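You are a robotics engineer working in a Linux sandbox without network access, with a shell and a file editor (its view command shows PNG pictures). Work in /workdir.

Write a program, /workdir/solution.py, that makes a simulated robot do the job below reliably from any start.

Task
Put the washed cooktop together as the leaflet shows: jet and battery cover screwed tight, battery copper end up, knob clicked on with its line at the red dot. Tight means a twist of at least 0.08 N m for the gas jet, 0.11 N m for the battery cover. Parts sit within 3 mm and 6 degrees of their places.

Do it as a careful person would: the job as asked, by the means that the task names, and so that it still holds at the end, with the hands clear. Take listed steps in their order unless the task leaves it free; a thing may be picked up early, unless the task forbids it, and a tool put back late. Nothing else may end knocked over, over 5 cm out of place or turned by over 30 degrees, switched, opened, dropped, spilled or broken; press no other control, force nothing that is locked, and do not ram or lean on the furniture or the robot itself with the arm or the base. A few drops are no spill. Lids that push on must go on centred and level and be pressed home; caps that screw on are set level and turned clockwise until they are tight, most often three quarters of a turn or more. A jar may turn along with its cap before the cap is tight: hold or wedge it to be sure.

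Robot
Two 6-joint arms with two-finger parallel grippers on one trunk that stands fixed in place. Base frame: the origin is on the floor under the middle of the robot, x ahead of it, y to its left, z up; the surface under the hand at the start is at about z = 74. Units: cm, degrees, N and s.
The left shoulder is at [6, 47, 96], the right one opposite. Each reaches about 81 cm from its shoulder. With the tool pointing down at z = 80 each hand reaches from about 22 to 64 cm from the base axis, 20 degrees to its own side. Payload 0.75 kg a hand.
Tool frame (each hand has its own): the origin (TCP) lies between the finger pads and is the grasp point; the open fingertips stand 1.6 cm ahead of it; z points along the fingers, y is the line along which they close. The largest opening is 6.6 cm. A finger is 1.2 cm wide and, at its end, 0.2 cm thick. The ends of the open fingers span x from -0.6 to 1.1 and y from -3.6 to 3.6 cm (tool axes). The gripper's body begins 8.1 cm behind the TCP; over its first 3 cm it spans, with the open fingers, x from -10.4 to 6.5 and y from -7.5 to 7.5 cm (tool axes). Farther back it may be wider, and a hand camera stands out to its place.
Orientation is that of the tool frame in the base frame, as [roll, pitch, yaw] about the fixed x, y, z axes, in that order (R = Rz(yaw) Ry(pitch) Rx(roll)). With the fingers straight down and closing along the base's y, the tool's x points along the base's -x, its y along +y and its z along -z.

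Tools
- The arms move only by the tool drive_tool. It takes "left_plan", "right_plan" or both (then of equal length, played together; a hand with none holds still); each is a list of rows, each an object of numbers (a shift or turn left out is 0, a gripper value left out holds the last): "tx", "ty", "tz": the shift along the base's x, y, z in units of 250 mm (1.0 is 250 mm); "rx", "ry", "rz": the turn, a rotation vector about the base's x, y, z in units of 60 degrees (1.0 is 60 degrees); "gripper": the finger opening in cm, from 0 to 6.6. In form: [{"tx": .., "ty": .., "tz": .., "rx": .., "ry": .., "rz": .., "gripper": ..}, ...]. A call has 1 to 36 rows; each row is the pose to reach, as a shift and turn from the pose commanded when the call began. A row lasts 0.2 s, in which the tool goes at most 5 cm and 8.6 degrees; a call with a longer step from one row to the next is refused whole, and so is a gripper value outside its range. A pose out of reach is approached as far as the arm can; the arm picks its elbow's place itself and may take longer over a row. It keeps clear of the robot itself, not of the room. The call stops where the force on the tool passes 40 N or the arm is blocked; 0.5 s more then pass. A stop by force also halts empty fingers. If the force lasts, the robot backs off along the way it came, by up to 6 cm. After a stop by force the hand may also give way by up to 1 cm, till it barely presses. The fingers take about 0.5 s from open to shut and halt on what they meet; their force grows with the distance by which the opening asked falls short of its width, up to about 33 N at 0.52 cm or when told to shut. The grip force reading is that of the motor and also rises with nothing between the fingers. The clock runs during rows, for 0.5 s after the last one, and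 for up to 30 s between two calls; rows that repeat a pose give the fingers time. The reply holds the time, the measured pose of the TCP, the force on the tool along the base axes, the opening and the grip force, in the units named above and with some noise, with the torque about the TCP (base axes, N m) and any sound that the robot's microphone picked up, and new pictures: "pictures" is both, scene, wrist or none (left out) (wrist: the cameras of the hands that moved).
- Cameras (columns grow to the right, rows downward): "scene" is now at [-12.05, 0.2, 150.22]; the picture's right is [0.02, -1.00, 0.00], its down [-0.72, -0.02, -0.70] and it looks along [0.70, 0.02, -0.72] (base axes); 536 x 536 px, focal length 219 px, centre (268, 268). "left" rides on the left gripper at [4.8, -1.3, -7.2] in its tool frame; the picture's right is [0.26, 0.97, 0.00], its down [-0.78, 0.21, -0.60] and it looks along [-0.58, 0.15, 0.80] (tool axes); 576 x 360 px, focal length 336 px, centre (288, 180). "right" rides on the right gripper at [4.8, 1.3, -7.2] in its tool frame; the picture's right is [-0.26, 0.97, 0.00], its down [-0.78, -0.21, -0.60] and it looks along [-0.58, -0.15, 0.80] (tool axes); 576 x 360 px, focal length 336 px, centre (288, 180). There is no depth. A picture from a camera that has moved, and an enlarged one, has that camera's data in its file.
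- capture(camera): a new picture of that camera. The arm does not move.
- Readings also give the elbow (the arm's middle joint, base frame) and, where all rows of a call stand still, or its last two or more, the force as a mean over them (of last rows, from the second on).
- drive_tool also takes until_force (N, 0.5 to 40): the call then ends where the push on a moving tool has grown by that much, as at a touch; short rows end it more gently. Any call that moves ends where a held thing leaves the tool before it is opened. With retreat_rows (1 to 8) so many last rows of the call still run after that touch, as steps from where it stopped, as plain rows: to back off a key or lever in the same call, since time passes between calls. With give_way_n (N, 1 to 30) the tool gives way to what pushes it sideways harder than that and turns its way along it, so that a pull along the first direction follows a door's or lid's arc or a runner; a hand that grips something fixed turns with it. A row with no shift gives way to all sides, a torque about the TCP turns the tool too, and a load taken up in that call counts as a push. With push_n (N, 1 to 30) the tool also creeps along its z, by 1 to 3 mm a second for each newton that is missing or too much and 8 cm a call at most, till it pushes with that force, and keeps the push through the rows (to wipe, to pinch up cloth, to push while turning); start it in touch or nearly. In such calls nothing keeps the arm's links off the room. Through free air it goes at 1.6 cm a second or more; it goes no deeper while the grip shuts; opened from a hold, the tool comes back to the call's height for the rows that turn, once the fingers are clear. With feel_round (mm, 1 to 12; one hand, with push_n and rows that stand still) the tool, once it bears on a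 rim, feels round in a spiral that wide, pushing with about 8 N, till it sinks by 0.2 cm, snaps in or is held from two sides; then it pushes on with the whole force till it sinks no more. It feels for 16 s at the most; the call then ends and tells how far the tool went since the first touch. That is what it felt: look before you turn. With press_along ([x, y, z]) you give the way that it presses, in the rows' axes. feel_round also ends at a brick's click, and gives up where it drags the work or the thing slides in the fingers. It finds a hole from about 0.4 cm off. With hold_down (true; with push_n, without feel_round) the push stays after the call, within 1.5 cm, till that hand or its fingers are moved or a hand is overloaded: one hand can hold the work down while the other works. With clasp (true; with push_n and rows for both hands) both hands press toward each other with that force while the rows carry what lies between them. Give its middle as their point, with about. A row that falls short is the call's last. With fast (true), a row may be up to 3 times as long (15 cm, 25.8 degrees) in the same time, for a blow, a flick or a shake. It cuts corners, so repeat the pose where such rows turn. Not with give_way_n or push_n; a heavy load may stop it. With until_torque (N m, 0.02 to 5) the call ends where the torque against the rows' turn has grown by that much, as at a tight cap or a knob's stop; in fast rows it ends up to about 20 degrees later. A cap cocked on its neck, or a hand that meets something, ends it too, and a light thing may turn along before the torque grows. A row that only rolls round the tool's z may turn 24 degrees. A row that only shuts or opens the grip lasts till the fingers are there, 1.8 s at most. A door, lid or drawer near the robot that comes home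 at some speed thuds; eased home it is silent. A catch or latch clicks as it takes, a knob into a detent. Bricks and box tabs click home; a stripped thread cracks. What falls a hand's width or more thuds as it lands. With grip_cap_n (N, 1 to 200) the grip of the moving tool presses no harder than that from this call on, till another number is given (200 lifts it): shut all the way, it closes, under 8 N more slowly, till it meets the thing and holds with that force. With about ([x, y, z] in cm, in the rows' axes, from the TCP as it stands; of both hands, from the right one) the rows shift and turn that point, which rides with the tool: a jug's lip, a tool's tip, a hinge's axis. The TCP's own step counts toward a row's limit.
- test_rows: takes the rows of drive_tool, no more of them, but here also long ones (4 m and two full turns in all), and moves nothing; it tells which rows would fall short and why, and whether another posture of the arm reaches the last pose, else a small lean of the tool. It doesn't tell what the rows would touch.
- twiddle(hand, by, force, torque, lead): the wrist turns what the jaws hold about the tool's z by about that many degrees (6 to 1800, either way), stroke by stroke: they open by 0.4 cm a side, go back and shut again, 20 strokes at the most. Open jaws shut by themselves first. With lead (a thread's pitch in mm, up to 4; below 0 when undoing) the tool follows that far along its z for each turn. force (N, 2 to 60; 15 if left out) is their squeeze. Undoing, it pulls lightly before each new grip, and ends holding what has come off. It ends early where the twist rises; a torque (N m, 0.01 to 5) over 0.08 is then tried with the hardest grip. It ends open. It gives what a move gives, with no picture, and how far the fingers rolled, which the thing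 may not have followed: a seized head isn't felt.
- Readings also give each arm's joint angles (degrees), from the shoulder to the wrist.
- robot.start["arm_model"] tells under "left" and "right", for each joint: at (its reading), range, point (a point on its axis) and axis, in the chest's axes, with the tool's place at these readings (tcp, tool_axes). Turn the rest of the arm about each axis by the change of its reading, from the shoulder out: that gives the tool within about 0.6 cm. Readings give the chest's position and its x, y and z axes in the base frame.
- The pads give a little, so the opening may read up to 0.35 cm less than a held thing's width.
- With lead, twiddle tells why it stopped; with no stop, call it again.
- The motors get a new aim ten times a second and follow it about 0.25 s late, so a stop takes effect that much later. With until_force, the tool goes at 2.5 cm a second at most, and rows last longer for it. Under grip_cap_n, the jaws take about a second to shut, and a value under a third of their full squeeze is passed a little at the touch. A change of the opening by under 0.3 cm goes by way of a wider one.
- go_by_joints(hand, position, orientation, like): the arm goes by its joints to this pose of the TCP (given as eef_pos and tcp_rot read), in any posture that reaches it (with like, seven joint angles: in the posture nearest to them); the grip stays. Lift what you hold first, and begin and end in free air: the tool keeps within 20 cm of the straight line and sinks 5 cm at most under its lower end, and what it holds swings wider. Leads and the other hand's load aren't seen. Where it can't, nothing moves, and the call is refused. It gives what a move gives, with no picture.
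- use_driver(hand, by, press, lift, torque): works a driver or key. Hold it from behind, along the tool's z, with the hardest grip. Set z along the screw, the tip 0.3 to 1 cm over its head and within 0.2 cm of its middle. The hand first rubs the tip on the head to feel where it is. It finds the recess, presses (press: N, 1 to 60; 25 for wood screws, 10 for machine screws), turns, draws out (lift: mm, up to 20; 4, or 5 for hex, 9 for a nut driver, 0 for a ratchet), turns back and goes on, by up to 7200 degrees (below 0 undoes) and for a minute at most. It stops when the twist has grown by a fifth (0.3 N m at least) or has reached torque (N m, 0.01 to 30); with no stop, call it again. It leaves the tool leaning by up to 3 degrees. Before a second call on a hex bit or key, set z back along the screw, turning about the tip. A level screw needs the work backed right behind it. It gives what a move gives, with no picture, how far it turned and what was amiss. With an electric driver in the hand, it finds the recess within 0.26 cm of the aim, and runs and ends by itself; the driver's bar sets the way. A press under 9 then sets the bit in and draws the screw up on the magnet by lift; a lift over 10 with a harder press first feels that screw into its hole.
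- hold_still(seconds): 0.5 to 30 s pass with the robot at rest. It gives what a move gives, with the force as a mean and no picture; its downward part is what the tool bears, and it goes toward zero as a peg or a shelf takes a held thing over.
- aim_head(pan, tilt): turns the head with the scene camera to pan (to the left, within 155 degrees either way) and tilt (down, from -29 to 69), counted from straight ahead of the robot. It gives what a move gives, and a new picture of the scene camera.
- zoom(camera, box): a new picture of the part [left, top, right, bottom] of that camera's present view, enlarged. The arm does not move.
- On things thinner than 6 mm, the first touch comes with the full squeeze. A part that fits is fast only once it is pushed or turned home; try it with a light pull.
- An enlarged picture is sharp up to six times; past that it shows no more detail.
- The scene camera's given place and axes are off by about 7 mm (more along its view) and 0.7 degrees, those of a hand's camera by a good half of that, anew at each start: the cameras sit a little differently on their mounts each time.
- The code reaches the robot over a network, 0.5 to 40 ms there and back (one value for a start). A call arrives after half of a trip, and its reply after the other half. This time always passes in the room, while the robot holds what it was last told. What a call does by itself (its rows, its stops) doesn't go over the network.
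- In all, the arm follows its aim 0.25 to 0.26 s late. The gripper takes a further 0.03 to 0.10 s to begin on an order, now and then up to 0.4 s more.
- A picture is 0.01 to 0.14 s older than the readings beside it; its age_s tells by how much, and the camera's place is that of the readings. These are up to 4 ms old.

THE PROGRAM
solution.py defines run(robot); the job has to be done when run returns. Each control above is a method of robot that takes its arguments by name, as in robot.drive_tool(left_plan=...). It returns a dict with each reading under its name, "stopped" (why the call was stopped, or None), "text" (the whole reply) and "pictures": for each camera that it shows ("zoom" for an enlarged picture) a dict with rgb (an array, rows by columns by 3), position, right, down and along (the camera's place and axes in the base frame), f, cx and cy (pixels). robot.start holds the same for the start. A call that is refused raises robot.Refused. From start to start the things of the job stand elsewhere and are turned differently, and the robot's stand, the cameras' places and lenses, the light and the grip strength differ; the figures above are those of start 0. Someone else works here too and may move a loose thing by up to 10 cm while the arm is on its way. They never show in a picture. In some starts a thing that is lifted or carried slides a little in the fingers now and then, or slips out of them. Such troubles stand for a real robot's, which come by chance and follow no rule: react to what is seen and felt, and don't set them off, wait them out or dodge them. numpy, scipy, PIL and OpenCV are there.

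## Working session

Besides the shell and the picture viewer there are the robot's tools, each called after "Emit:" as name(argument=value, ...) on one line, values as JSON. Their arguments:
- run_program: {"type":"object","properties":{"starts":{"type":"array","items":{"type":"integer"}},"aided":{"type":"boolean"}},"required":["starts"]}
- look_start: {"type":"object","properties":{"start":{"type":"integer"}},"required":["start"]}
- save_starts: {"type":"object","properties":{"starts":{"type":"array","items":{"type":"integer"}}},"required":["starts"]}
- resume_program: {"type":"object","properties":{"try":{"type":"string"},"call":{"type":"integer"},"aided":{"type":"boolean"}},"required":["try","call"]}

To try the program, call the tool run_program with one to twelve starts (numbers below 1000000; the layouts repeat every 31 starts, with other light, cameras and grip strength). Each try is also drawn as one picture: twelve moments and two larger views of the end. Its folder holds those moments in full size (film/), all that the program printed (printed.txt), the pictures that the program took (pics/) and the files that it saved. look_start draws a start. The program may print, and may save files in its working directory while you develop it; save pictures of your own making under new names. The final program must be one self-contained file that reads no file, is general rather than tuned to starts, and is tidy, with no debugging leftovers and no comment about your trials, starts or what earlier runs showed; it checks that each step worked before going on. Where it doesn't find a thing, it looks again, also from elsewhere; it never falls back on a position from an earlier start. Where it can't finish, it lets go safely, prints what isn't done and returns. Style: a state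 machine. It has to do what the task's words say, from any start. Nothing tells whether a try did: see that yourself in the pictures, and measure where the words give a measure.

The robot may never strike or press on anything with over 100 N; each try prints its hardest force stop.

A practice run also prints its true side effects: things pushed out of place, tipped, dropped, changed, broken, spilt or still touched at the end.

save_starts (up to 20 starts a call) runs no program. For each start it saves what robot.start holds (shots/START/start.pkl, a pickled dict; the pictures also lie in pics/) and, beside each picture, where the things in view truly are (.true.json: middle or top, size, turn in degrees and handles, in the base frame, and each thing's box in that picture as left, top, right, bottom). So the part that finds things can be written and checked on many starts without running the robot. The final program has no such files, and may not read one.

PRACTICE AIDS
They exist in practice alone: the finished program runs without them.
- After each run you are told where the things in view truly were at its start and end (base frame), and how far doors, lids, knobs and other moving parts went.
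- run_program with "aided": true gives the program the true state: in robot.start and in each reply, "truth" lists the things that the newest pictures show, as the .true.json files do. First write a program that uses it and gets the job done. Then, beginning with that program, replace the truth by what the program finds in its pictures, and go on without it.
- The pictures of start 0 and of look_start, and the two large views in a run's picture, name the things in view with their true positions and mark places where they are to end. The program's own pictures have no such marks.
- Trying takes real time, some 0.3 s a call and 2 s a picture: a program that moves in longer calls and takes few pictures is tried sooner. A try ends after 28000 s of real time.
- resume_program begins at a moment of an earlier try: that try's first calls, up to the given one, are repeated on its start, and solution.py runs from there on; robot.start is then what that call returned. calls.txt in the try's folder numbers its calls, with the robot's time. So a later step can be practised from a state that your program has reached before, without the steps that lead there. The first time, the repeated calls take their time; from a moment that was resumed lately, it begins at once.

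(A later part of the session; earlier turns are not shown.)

```bash
cd /workdir && ls -la . src dev exp && wc -l src/*.py
```

```text
.:
total 84
drwxr-xr-x  9 agent agent  4096 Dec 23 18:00 .
drwxr-xr-x 22 root  root   4096 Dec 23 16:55 ..
-rwxr-xr-x  1 agent agent   148 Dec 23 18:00 build.sh
drwxr-xr-x  2 agent agent  4096 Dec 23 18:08 dev
drwxr-xr-x  2 agent agent  4096 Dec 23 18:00 exp
drwxr-xr-x  2 agent agent  4096 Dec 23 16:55 pics
drwxr-xr-x 21 agent agent  4096 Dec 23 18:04 runs
drwxr-xr-x 36 agent agent  4096 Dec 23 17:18 shots
-rw-r--r--  1 agent agent 36101 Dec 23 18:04 solution.py
drwxr-xr-x  2 agent agent  4096 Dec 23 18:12 src
drwxr-xr-x  3 agent agent  4096 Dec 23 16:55 start0
-rw-r--r--  1 agent agent   491 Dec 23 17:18 tab.py

dev:
total 110488
drwxr-xr-x 2 agent agent     4096 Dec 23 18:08 .
drwxr-xr-x 9 agent agent     4096 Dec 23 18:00 ..
-rw-r--r-- 1 agent agent 28636690 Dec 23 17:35 closeups.pkl
-rw-r--r-- 1 agent agent 69459840 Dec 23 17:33 cookviews.pkl
-rw-r--r-- 1 agent agent     1850 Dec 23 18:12 data.py
-rw-r--r-- 1 agent agent      935 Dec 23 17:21 e1.py
-rw-r--r-- 1 agent agent     2055 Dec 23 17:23 e2.py
-rw-r--r-- 1 agent agent     1035 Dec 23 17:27 e3.py
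-rw-r--r-- 1 agent agent     2388 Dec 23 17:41 e4.py
-rw-r--r-- 1 agent agent     3288 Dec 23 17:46 e5.py
-rw-r--r-- 1 agent agent 14939995 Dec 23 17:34 fsets.pkl
-rw-r--r-- 1 agent agent     1151 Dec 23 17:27 g1.py
-rw-r--r-- 1 agent agent     1882 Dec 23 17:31 g2.py
-rw-r--r-- 1 agent agent     1275 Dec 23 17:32 g3.py
-rw-r--r-- 1 agent agent     2554 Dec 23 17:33 g4.py
-rw-r--r-- 1 agent agent      514 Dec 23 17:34 g5.py
-rw-r--r-- 1 agent agent     2677 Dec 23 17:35 g6.py
-rw-r--r-- 1 agent agent     1984 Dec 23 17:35 g7.py
-rw-r--r-- 1 agent agent      620 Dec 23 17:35 g8.py
-rw-r--r-- 1 agent agent     3184 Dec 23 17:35 g9.py
-rw-r--r-- 1 agent agent     2553 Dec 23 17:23 kin.py
-rw-r--r-- 1 agent agent     1176 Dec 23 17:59 lib.py
-rw-r--r-- 1 agent agent      583 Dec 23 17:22 mont.py
-rw-r--r-- 1 agent agent      897 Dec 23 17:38 s1.py
-rw-r--r-- 1 agent agent     8577 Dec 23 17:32 vis0.py

exp:
total 12
drwxr-xr-x 2 agent agent 4096 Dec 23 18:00 .
drwxr-xr-x 9 agent agent 4096 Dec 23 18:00 ..
-rw-r--r-- 1 agent agent 3746 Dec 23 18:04 collect.py

src:
total 72
drwxr-xr-x 2 agent agent  4096 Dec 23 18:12 .
drwxr-xr-x 9 agent agent  4096 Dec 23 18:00 ..
-rw-r--r-- 1 agent agent  2545 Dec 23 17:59 a_math.py
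-rw-r--r-- 1 agent agent  8205 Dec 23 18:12 b_shapes.py
-rw-r--r-- 1 agent agent  4945 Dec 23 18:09 c_models.py
-rw-r--r-- 1 agent agent 13120 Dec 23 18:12 d_vision.py
-rw-r--r-- 1 agent agent  8640 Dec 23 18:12 e_arm.py
-rw-r--r-- 1 agent agent  2024 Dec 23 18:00 f_calib.py
-rw-r--r-- 1 agent agent  4585 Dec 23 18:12 g_scene.py
  100 src/a_math.py
  180 src/b_shapes.py
   92 src/c_models.py
  268 src/d_vision.py
  191 src/e_arm.py
   49 src/f_calib.py
   92 src/g_scene.py
  972 total
```

```bash
cd /workdir && cat src/a_math.py src/b_shapes.py
```

```text
"""Puts the single-burner cooktop together as its leaflet shows.

Lengths are in cm and angles in degrees. A pose is a 4x4 matrix in the base frame.
"""
from dataclasses import dataclass, field
from functools import cached_property, lru_cache
from itertools import product

import cv2
import numpy as np
from scipy.optimize import least_squares
from scipy.spatial import ConvexHull
from scipy.spatial.transform import Rotation

UP = np.array([0.0, 0.0, 1.0])


# ---------------------------------------------------------------- poses

def pose(rotation=None, at=(0, 0, 0)):
    T = np.eye(4)
    if rotation is not None:
        T[:3, :3] = rotation
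    T[:3, 3] = at
    return T


def shift(x=0.0, y=0.0, z=0.0):
    return pose(at=(x, y, z))


def turn(axis, degrees):
    """A turn about the x, y or z axis (0, 1 or 2)."""
    i, j = (axis + 1) % 3, (axis + 2) % 3
    c, s = np.cos(np.radians(degrees)), np.sin(np.radians(degrees))
    T = np.eye(4)
    T[i, i], T[i, j], T[j, i], T[j, j] = c, -s, s, c
    return T


def inverse(T):
    return pose(T[:3, :3].T, -T[:3, :3].T @ T[:3, 3])


def apply(T, points):
    return np.asarray(points, float) @ T[:3, :3].T + T[:3, 3]


def from_twist(x):
    """The pose for a shift and a rotation vector."""
    return pose(Rotation.from_rotvec(x[3:], degrees=True).as_matrix(), x[:3])


def to_twist(T):
    return np.r_[T[:3, 3], Rotation.from_matrix(T[:3, :3]).as_rotvec(degrees=True)]


def difference(a, b):
    """The shift and turn, along the base's axes, that lead from pose b to pose a."""
    return to_twist(pose(a[:3, :3] @ b[:3, :3].T, a[:3, 3] - b[:3, 3]))


def displaced(T, x):
    """T shifted and turned about its own origin, along the base's axes."""
    return pose(from_twist(x)[:3, :3] @ T[:3, :3], T[:3, 3] + x[:3])


def norm(v):
    return np.linalg.norm(v, axis=-1)


def unit(v):
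    return v / np.maximum(norm(v), 1e-12)[..., None]


def wrapped(degrees):
    return (degrees + 180) % 360 - 180


def heading(v):
    return np.degrees(np.arctan2(v[1], v[0]))


def tilt(T):
    return np.degrees(np.arccos(np.clip(T[2, 2], -1, 1)))


def leaning(azimuth, lean):
    """The tool pointing down, its fingertips swung out by `lean` towards `azimuth`."""
    return turn(2, azimuth) @ turn(1, 180 - lean)


def corners(xs, ys, zs):
    return np.array(list(product(xs, ys, zs)), float)


def steps(reach, step):
    """Even steps from -reach to reach, with zero among them."""
    count = int(np.ceil(reach / step - 1e-9))
    return np.linspace(-reach, reach, 2 * count + 1)


# ---------------------------------------------------------------- shapes

class Swept:
    """A solid: a profile of (radius, height) corners swept round the z axis or a rectangle."""

    def __init__(self, colour, profile, at=np.eye(4), sides=32, core=(0, 0)):
        self.colour, self.back, self.square = colour, inverse(at), sides == 4
        self.profile, self.core = np.array(profile, float), np.array(core, float)
        angles = (np.arange(sides) + 0.5) * 2 * np.pi / sides
        rays = np.c_[np.cos(angles), np.sin(angles)]
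        rays = np.sign(rays) if self.square else rays * (1 + 3.3 / sides ** 2)
        rings = [np.c_[np.sign(rays) * core + max(r, 1e-4) * rays, np.full(sides, z)]
                 for r, z in profile]
        self.vertices = apply(at, np.concatenate(rings))
        a = np.arange(len(self.vertices)).reshape(-1, sides)
        b, d = np.roll(a, -1, 1), np.roll(a, -1, 0)
        c = np.roll(b, -1, 0)
        self.faces = np.concatenate([np.stack(f, -1).reshape(-1, 3) for f in ((a, b, c), (a, c, d))])

    def distance(self, points):
        p = apply(self.back, points)
        beyond = np.abs(p[:, :2]) - self.core
        radius = beyond.max(1) if self.square else norm(np.maximum(beyond, 0))
        to = np.c_[radius + 1e-6, p[:, 2]][:, None] - self.profile
        side = np.roll(self.profile, -1, 0) - self.profile
        along = np.clip((to * side).sum(2) / (side * side).sum(1), 0, 1)
        gap = norm(to - along[..., None] * side).min(1)
        spans = (to[..., 1] < 0) != (to[..., 1] < side[:, 1])
        left = (side[:, 0] * to[..., 1] - side[:, 1] * to[..., 0]) * side[:, 1] > 0
        return np.where((spans & left).sum(1) % 2 == 1, -gap, gap)


class Hull:
    """The convex solid that some points span."""

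    def __init__(self, colour, points):
        hull = ConvexHull(points)
        self.colour, self.vertices, self.planes = colour, hull.points, hull.equations
        a, b, c = self.vertices[hull.simplices.T]
        outward = (np.cross(b - a, c - a) * self.planes[:, :3]).sum(1) > 0
        self.faces = np.where(outward[:, None], hull.simplices, hull.simplices[:, ::-1])

    def distance(self, points):
        return (points @ self.planes[:, :3].T + self.planes[:, 3]).max(1)


def block(colour, xs, ys, zs):
    return Hull(colour, corners(xs, ys, zs))


def rod(colour, radius, bottom, top, at=np.eye(4), sides=32):
    return Swept(colour, [(0, bottom), (radius, bottom), (radius, top), (0, top)], at, sides)


def tube(colour, inner, outer, bottom, top, at=np.eye(4), sides=32, core=(0, 0)):
    profile = [(inner, bottom), (outer, bottom), (outer, top), (inner, top)]
    return Swept(colour, profile, at, sides, core)


class Shape:
    """Solids joined into one body, as a mesh to match with pictures and as a volume to avoid."""

    def __init__(self, *solids):
        self.solids = solids
        self.vertices = np.concatenate([s.vertices for s in solids])
        firsts = np.cumsum([0] + [len(s.vertices) for s in solids])
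        self.faces = np.concatenate([s.faces + first for s, first in zip(solids, firsts)])
        self.colours = np.concatenate([[s.colour] * len(s.faces) for s in solids])
        a, b, c = self.vertices[self.faces.T]
        self.areas, self.normals = norm(np.cross(b - a, c - a)) / 2, unit(np.cross(b - a, c - a))
        self.triangles = self.vertices[self.faces[self.areas > 1e-3]]
        self.boxes = np.array([[s.vertices.min(0), s.vertices.max(0)] for s in solids])
        self.centre = (self.vertices.min(0) + self.vertices.max(0)) / 2
        self.radius = norm(self.vertices - self.centre).max()

    @cached_property
    def edges(self):
        """The two ends and the two faces of each edge, and whether it is sharp."""
        ends = np.sort(self.faces[:, [0, 1, 1, 2, 2, 0]].reshape(-1, 2))
        order = np.lexsort(ends.T)
        ends, faces = ends[order[::2]], (order // 3).reshape(-1, 2)
        flatness = (self.normals[faces[:, 0]] * self.normals[faces[:, 1]]).sum(1)
        keep = (flatness < 0.99999) & (norm(np.subtract(*self.vertices[ends.T])) > 2e-3)
        return self.vertices[ends[keep]], faces[keep], flatness[keep] < 0.88

    @cached_property
    def skin(self):
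        """Points spread over the surface, more densely on rare colours, and the face of each."""
        count = np.arange(400) + 0.5
        shares = self.areas / np.array([self.areas[self.colours == c].sum() for c in self.colours]) ** 0.4
        faces = np.searchsorted(np.cumsum(shares), count / len(count) * shares.sum())
        u, v = np.sqrt(count * 0.7549 % 1)[:, None], (count * 0.5698 % 1)[:, None]
        a, b, c = self.vertices[self.faces[faces].T]
        return a * (1 - u) + b * u * (1 - v) + c * u * v, faces

    @cached_property
    def probes(self):
        """Surface points that stand for the body in tests for room."""
        points = np.r_[self.vertices, self.skin[0]]
        cells = np.round(points / max(self.radius / 7, 0.3))
        return points[np.unique(cells, axis=0, return_index=True)[1]]

    @cached_property
    def round(self):
        return all(isinstance(s, Swept) and not s.core.any() for s in self.solids)

    @cached_property
    def rests(self):
        """The poses in which the body can lie on the level z = 0, but for a turn about z."""
        weight = self.vertices[self.faces].mean(1).T @ self.areas / self.areas.sum()
        hull, rests = ConvexHull(self.vertices), [np.eye(4)]
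        for *down, offset in hull.equations:
            height = -offset - weight @ down
            foot = weight + height * np.array(down)
            if (hull.equations @ np.r_[foot, 1]).max() > 1e-4:
                continue
            if self.round:
                down = [np.hypot(down[0], down[1]), 0, down[2]]
            if all(rest[2, :3] @ down > -0.99 for rest in rests):
                turned = Rotation.align_vectors([[0, 0, -1]], [down])[0].as_matrix()
                rests.append(pose(turned, (0, 0, -offset)))
        return rests

    def distance(self, points, far):
        """How far each point is outside the body; `far` stands for anything farther."""
        gaps = np.full(len(points), float(far))
        for solid, (low, high) in zip(self.solids, self.boxes):
            near = ((points > low - far) & (points < high + far)).all(1)
            if near.any():
                gaps[near] = np.minimum(gaps[near], solid.distance(points[near]))
        return gaps


@dataclass(eq=False)
class Thing:
    shape: Shape
    pose: np.ndarray

    @property
    def centre(self):
        return apply(self.pose, self.shape.centre)

    def at(self, T):
        return Thing(self.shape, T)


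def gaps_to(things, points, far=2.5):
    """How far each point is from the nearest of the things, up to `far`."""
    gaps = np.full(len(points), float(far))
    for thing in things:
        near = norm(points - thing.centre) < thing.shape.radius + far
        if near.any():
            inside = apply(inverse(thing.pose), points[near])
            gaps[near] = np.minimum(gaps[near], thing.shape.distance(inside, far))
    return gaps


def hidden(eye, points, things):
    """Which of the points the things hide from the eye."""
    lengths, blocked = norm(points - eye), np.zeros(len(points), bool)
    for thing in things:
        back = inverse(thing.pose)
        rays, origin = unit(points - eye) @ back[:3, :3].T, apply(back, eye)
        to = thing.shape.centre - origin
        passing = norm(to - np.clip(rays @ to, 0, lengths)[:, None] * rays)
        near = np.flatnonzero((passing < thing.shape.radius) & ~blocked)
        if not len(near):
            continue
        a, b, c = (thing.shape.triangles - origin).transpose(1, 0, 2)
        normal = np.cross(b - a, c - a)
        depth = (normal * a).sum(1)
        a, b, c, normal, depth = (v[depth < 0] for v in (a, b, c, normal, depth))
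        rays = rays[near]
        i, j = np.nonzero((rays @ np.cross(a, b).T <= 0) & (rays @ np.cross(b, c).T <= 0))
        inside = (rays[i] * np.cross(c, a)[j]).sum(1) <= 0
        before = depth[j] > (rays[i] * normal[j]).sum(1) * (lengths[near[i]] - 0.04)
        blocked[near[i[inside & before]]] = True
    return blocked
```

```bash
cd /workdir && cat src/c_models.py src/e_arm.py
```

```text
# ---------------------------------------------------------------- the things of the job

TABLE_TOP, TRAY_FLOOR, PLATE_HEIGHT = 74.0, 0.4, 6.8

# The cooktop's frame lies on its plate, in the middle of the burner, with x towards the back.
STEM, RED_DOT, WELL = shift(-14, -6.8), shift(-11.2, -6.8), shift(-14.3, 7.2)
SOCKETS = [turn(2, 72 * k) @ shift(9.4) @ turn(2, 180) for k in range(5)]
COOKTOP = Shape(
    block("grey", (-18.5, 11.5), (-12.5, 12.5), (-2.8, 0)),
    Swept("white", [(2.12, 0.01), (2.62, 0.01), (2.62, 0.7), (2.24, 0.7), (2.12, 0.58)]),
    rod("brass", 0.3, 0.01, 0.8, sides=12),
    rod("brass", 0.3, 0.01, 1.35, STEM, sides=12),
    rod("red", 0.35, 0, 0.012, RED_DOT, sides=12),
    tube("dark", 0.8, 1.05, 0.01, 1.0, WELL),
    *[tube("dark", 0.62, 0.92, 0.01, 1.8, at, sides=4, core=(0.3, 0)) for at in SOCKETS])
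COOKTOP_FOOT = Shape(block("red", (-17.5, 10.5), (-11.5, 11.5), (-PLATE_HEIGHT, -2.8)))

# Each part's frame lies in the middle of its foot, with z up when it is in its place.
JET = Shape(Swept("brass", [(0, 0), (0.86, 0), (0.86, 1.6), (0, 2.0)], sides=24))
GUARD = Shape(Swept("dark", [(2.76, 0), (6.8, 0), (7.2, 1.7), (7.0, 1.7), (6.6, 0.2), (2.76, 0.2)],
                    sides=48))
CUP = Shape(Swept("white", [(1.3, 0), (2.02, 0), (2.02, 2.3), (2.9, 2.3), (2.9, 3.2), (2.02, 3.2),
                            (2.02, 3.68), (1.9, 3.8), (1.42, 3.8), (1.3, 3.68)]))
RING = Shape(tube("brass", 2.13, 2.9, 0, 1.4))
CROWN = Shape(Swept("brass", [(0.6, 0), (1.15, 0), (1.15, 0.8), (1.7, 0.8), (1.7, 3.0), (0.6, 3.0)]))
CAP = Shape(Swept("dark", [(0, 0), (0.48, 0), (0.48, 0.7), (1.9, 0.7), (1.9, 1.6), (1.1, 1.74),
                           (0, 1.8)]))
SUPPORT = Shape(
    block("dark", (-0.78, 0.78), (-0.5, 0.5), (0, 8.4)),
    Hull("dark", np.r_[corners([0.78], (-0.5, 0.5), (6.2, 8.4)),
                       corners([5.4], (-0.5, 0.5), (7.5, 8.3))]))
BATTERY = Shape(rod("blue", 0.7, 0, 3.3, sides=24), rod("copper", 0.7, 3.3, 4.88, sides=24),
                rod("grey", 0.27, 4.88, 5.0, sides=12))
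KNOB = Shape(rod("dark", 2.1, 0, 0.7), block("dark", (-1.95, 1.95), (-0.575, 0.575), (0.71, 2.8)),
             block("white", (0.5, 1.93), (-0.16, 0.16), (2.801, 2.815)))
COVER = Shape(Swept("dark", [(0, 0), (1.48, 0), (1.48, 2.46), (1.34, 2.6), (0, 2.6)]))

TRAY_RIM = Swept("cream", [(1.7, 0), (2.1, 0), (2.3, 1.6), (2.0, 1.6), (1.7, TRAY_FLOOR)],
                 core=(13.7, 13.2))
TRAY_BOTTOM = Hull("cream", [(*corner[:2] * 1.01, z) for corner in TRAY_RIM.vertices[:32]
                             for z in (0.01, TRAY_FLOOR)])
RACK_SLOTS = [shift(-10.5 + 6 * (k % 3), 4.5 - 13 * (k // 3), TRAY_FLOOR) @ turn(2, 90)
              for k in range(5)]
TRAY = Shape(TRAY_RIM, TRAY_BOTTOM)
RACK_TRAY = Shape(TRAY_RIM, TRAY_BOTTOM,
                  tube("grey", 0.85, 1.3, TRAY_FLOOR, 2.3, shift(2.4, -8.4), sides=16),
                  tube("grey", 0.6, 1.25, TRAY_FLOOR, 1.5, shift(9.6, 9.0), sides=16),
                  *[tube("grey", 0.62, 0.92, 0, 3.0, at, sides=4, core=(0.3, 0)) for at in RACK_SLOTS])
LEAFLET = Shape(Hull("paper", np.r_[corners((0, 0.3), (-21.2, 21.2), [0]),
                                    corners((15.6, 15.9), (-21.2, 21.2), [25.8])]))
TABLE = Shape(block("wood", (15, 130), (-100, 100), (-5, 0)))
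TABLE_EDGE = Shape(block("wood", (-35, 35), (0, 3), (-0.01, 0)))
WALL = Shape(block("grey", (-90, 70), (-10, 0), (0, 90)))


# ---------------------------------------------------------------- the robot's own shape

def finger_section(z, opening, side):
    """The four corners of a finger at a place along the tool's z."""
    part = (1.6 - z) / 5.8
    xs = (-0.133 - 2.07 * part, 0.856 + 1.16 * part)
    ys = np.array([0.573 * part, 0.165 + 2.57 * part]) + opening / 2
    return corners(xs, side * ys, [z])


@lru_cache(maxsize=None)
def finger_shape(opening):
    return Shape(*[Hull("dark", np.r_[finger_section(1.6, opening, side),
                                      finger_section(-4.2, opening, side)]) for side in (-1, 1)])


@lru_cache(maxsize=None)
def knuckle_shape(opening):
    ys = np.array([0.3, 3.0]) + opening / 2
    return Shape(*[Hull("dark", np.r_[finger_section(-3.4, opening, side),
                                      corners((-2.8, 2.8), side * ys, (-5.4, -8.1))])
                   for side in (-1, 1)])


def palm_shape(camera_side):
    """The gripper's rail and motor, the hand camera, and the bracket opposite to it."""
    return Shape(block("dark", (-3.1, 3.1), (-7.5, 7.5), (-11, -8.1)),
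                 block("dark", (-3.2, 3.2), (-3.2, 3.2), (-22, -11)),
                 block("dark", (4.2, 6.6), np.array([0.2, 2.6]) * camera_side, (-9.4, -7.3)),
                 block("dark", (-10.4, -3), (-2.3, 2.3), (-15, -9.3)))


LINK = Shape(rod("dark", 4.5, -2, 32, sides=8))
TRUNK = Shape(block("dark", (-30, 19), (-62, 62), (60, 83.5)),
              *[rod("dark", 9, 83, 101, shift(6, y), sides=12) for y in (-47, 47)])


# ---------------------------------------------------------------- arms

JOINT_LOW = np.array([-170, -98, 30, -168, 12, -168])
JOINT_HIGH = np.array([170, 67, 165, 168, 121, 168])
JOINT_PLAY = np.array([0.04, 0.72, 0.24, 0.16, 0.16, 0.16])   # a joint trails its command by this
JOINT_SAG = np.array([0, -1.0, -0.4, 0, 0, 0])                # and rests this far beyond it
WIDEST = 6.6


class Trouble(Exception):
    """A step did not go as it should."""


class Chain:
    """The kinematics of an arm, as its motors reckon them."""

    def __init__(self, model, chest):
        points = np.array(model["point"])
        self.shoulder = points[1] + chest
        self.upper, self.fore = norm(points[3] - points[1]), norm(points[5] - points[3])
        self.hand = norm(np.array(model["tcp"]) - points[5])
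        self.crook = np.degrees(np.arccos(np.clip(self.fore / self.upper, 0, 1)))

    def links(self, q):
        """The poses of the upper arm, the forearm and the tool, each with z along it."""
        upper = pose(at=self.shoulder) @ turn(2, q[0]) @ turn(1, q[1] + self.crook)
        fore = upper @ shift(z=self.upper) @ turn(1, q[2] - self.crook)
        tool = fore @ shift(z=self.fore) @ turn(2, q[3]) @ turn(1, q[4]) @ turn(2, q[5])
        return upper, fore, tool @ shift(z=self.hand)

    def tool(self, q):
        return self.links(q)[2]

    def joints(self, T):
        wrist = T[:3, 3] - self.hand * T[:3, 2] - self.shoulder
        a, b = self.upper, self.fore
        bend = np.arccos(np.clip((wrist @ wrist - a * a - b * b) / (2 * a * b), -1, 1))
        drop = np.arctan2(norm(wrist[:2]), wrist[2]) - np.arctan2(b * np.sin(bend), a + b * np.cos(bend))
        swing, drop, bend = heading(wrist), np.degrees(drop), np.degrees(bend)
        M = (turn(2, swing) @ turn(1, drop + bend)).T @ T
        rest = np.arctan2(M[1, 2], M[0, 2]), np.arccos(min(M[2, 2], 1)), np.arctan2(M[2, 1], -M[2, 0])
        return np.r_[swing, drop - self.crook, bend + self.crook, np.degrees(rest)]


def allowed(q):
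    return bool(((q >= JOINT_LOW) & (q <= JOINT_HIGH)).all())


class Arm:
    """One arm with its hand and camera. Its poses are true ones, by way of its calibration."""

    def __init__(self, rig, side):
        self.rig, self.side = rig, side
        self.outward = 1 if side == "left" else -1
        self.chain = Chain(rig.reply["arm_model"][side], np.array(rig.reply["chest position"]))
        self.palm = palm_shape(-self.outward)
        picture = rig.reply["pictures"][side]
        self.given_mount = inverse(self.read_pose()) @ given_place(picture)
        self.lens = {key: picture[key] for key in ("f", "cx", "cy")}
        self.lag = np.zeros(6)
        self.steel = None
        self.set_errors(np.zeros(18))

    def set_errors(self, errors):
        """Takes on errors of the joints' zeros, of the camera's mount and of the arm's footing."""
        at = pose(at=self.chain.shoulder)
        self.zeros, self.mount = errors[:6], self.given_mount @ from_twist(errors[6:12])
        self.footing = at @ from_twist(errors[12:]) @ inverse(at)

    def reading(self, name):
        return self.rig.reply[f"{self.side}_{name}"]

    def read_pose(self):
        turned = Rotation.from_euler("xyz", self.reading("tcp_rot"), degrees=True)
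        return pose(turned.as_matrix(), self.reading("eef_pos"))

    @property
    def q(self):
        return self.chain.joints(self.read_pose())

    @property
    def opening(self):
        return float(np.clip(self.reading("grip_width"), 0, WIDEST))

    @property
    def tool(self):
        return self.tool_at(self.q)

    def tool_at(self, q):
        return self.footing @ self.chain.tool(q + self.zeros)

    def joints_for(self, T):
        return self.chain.joints(inverse(self.footing) @ T) - self.zeros

    def reaches(self, T):
        return allowed(self.joints_for(T))

    def fingers(self, T=None, opening=None):
        T = self.tool if T is None else T
        opening = round(self.opening if opening is None else opening, 2)
        return [Thing(finger_shape(opening), T), Thing(knuckle_shape(opening), T)]

    def body(self, q=None):
        """The arm and its hand as things, but for the fingers."""
        upper, fore, tool = self.chain.links((self.q if q is None else q) + self.zeros)
        return [Thing(shape, self.footing @ T)
                for shape, T in ((self.palm, tool), (LINK, fore), (LINK, upper))]

    def send(self, shifts, **options):
        """Plays rows, each a shift and turn from the present command, and maybe an opening."""
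        scale = dict(tx=25, ty=25, tz=25, rx=60, ry=60, rz=60, gripper=1)
        rows = [{key: float(value / scale[key]) for key, value in zip(scale, row)} for row in shifts]
        return self.rig.call("drive_tool", **{f"{self.side}_plan": rows}, **options)

    def follow(self, path, opening=None, touching=False, **options):
        """Leads the joints along a path of at most 34 postures, taking up their play on the way."""
        start = last = self.q
        lag, rows = self.lag, []
        command = self.chain.tool(start + lag + JOINT_SAG)
        for q in path:
            moving = np.abs(q - last) > 0.06
            taken_up = np.sign(q - last) * JOINT_PLAY
            lag = np.where(moving & ((taken_up - lag) * taken_up > 0), taken_up, lag)
            last = np.where(moving, q, last)
            row = difference(self.chain.tool(q + lag + JOINT_SAG), command)
            rows.append(row if opening is None else np.r_[row, opening])
        reply = self.send(rows + rows[-1:], **options)
        self.lag = path[-1] + lag - self.q
        if reply["stopped"] or not touching:
            self.lag = np.clip(self.lag, -JOINT_PLAY / 0.8, JOINT_PLAY / 0.8)
        return reply

    def travel(self, postures, opening=None):
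        """Goes through some postures in free air, gathering and losing speed gently."""
        postures = np.array([self.q, *postures])
        fine = np.concatenate([np.linspace(a, b, 8, endpoint=False)
                               for a, b in zip(postures, postures[1:])] + [postures[-1:]])
        tools = [self.chain.tool(q) for q in fine]
        moves = [difference(a, b) for a, b in zip(tools, tools[1:])]
        costs = [max(norm(move[:3]) / 2.8, norm(move[3:]) / 6.0, np.abs(dq).max() / 8.0, 1e-6)
                 for move, dq in zip(moves, np.diff(fine, axis=0))]
        total = np.r_[0, np.cumsum(costs)]
        count = int(total[-1]) + 3
        speeds = np.minimum(np.minimum(np.arange(1, count + 1), np.arange(count, 0, -1)), 2.5)
        marks = np.cumsum(speeds) / speeds.sum() * total[-1]
        path = np.array([np.interp(marks, total, joint) for joint in fine.T]).T
        for piece in np.array_split(path, -(-count // 34)):
            stopped = self.follow(piece, opening)["stopped"]
            if stopped:
                raise Trouble(f"the {self.side} arm was stopped: {stopped}")

    def look(self, target=None, radius=None):
        """A picture of the hand's camera, enlarged round a target if there is one."""
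        return self.rig.look(self.side, self.lens, lambda: self.tool @ self.mount, self.steel,
                             target, radius)


class Rig:
    """The robot, and the newest readings that it gave."""

    def __init__(self, robot):
        self.robot, self.reply = robot, dict(robot.start)
        self.left, self.right = Arm(self, "left"), Arm(self, "right")
        self.arms = (self.left, self.right)

    def other(self, arm):
        return self.left if arm is self.right else self.right

    def call(self, control, **arguments):
        try:
            reply = getattr(self.robot, control)(**arguments)
        except self.robot.Refused as refusal:
            raise Trouble(f"the robot refused: {refusal}")
        self.reply.update(reply)
        return reply

    def look(self, camera, lens, place, steel, target=None, radius=None):
        if target is not None:
            p = apply(inverse(place()), target)
            middle = np.array([lens["cx"], lens["cy"]])
            share = max(lens["f"] * radius * norm(p) / p[2] ** 2 / middle[1], 1 / 6)
            if p[2] > 0 and share < 0.9:
                half = middle * share
                at = np.clip(middle + lens["f"] * p[:2] / p[2], half, 2 * middle - half)
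                box = [round(float(edge), 2) for edge in np.r_[at - half, at + half]]
                picture = self.call("zoom", camera=camera, box=box)["pictures"]["zoom"]
                return View(picture, place(), steel)
        picture = self.call("capture", camera=camera)["pictures"][camera]
        return View(picture, place(), steel)
```

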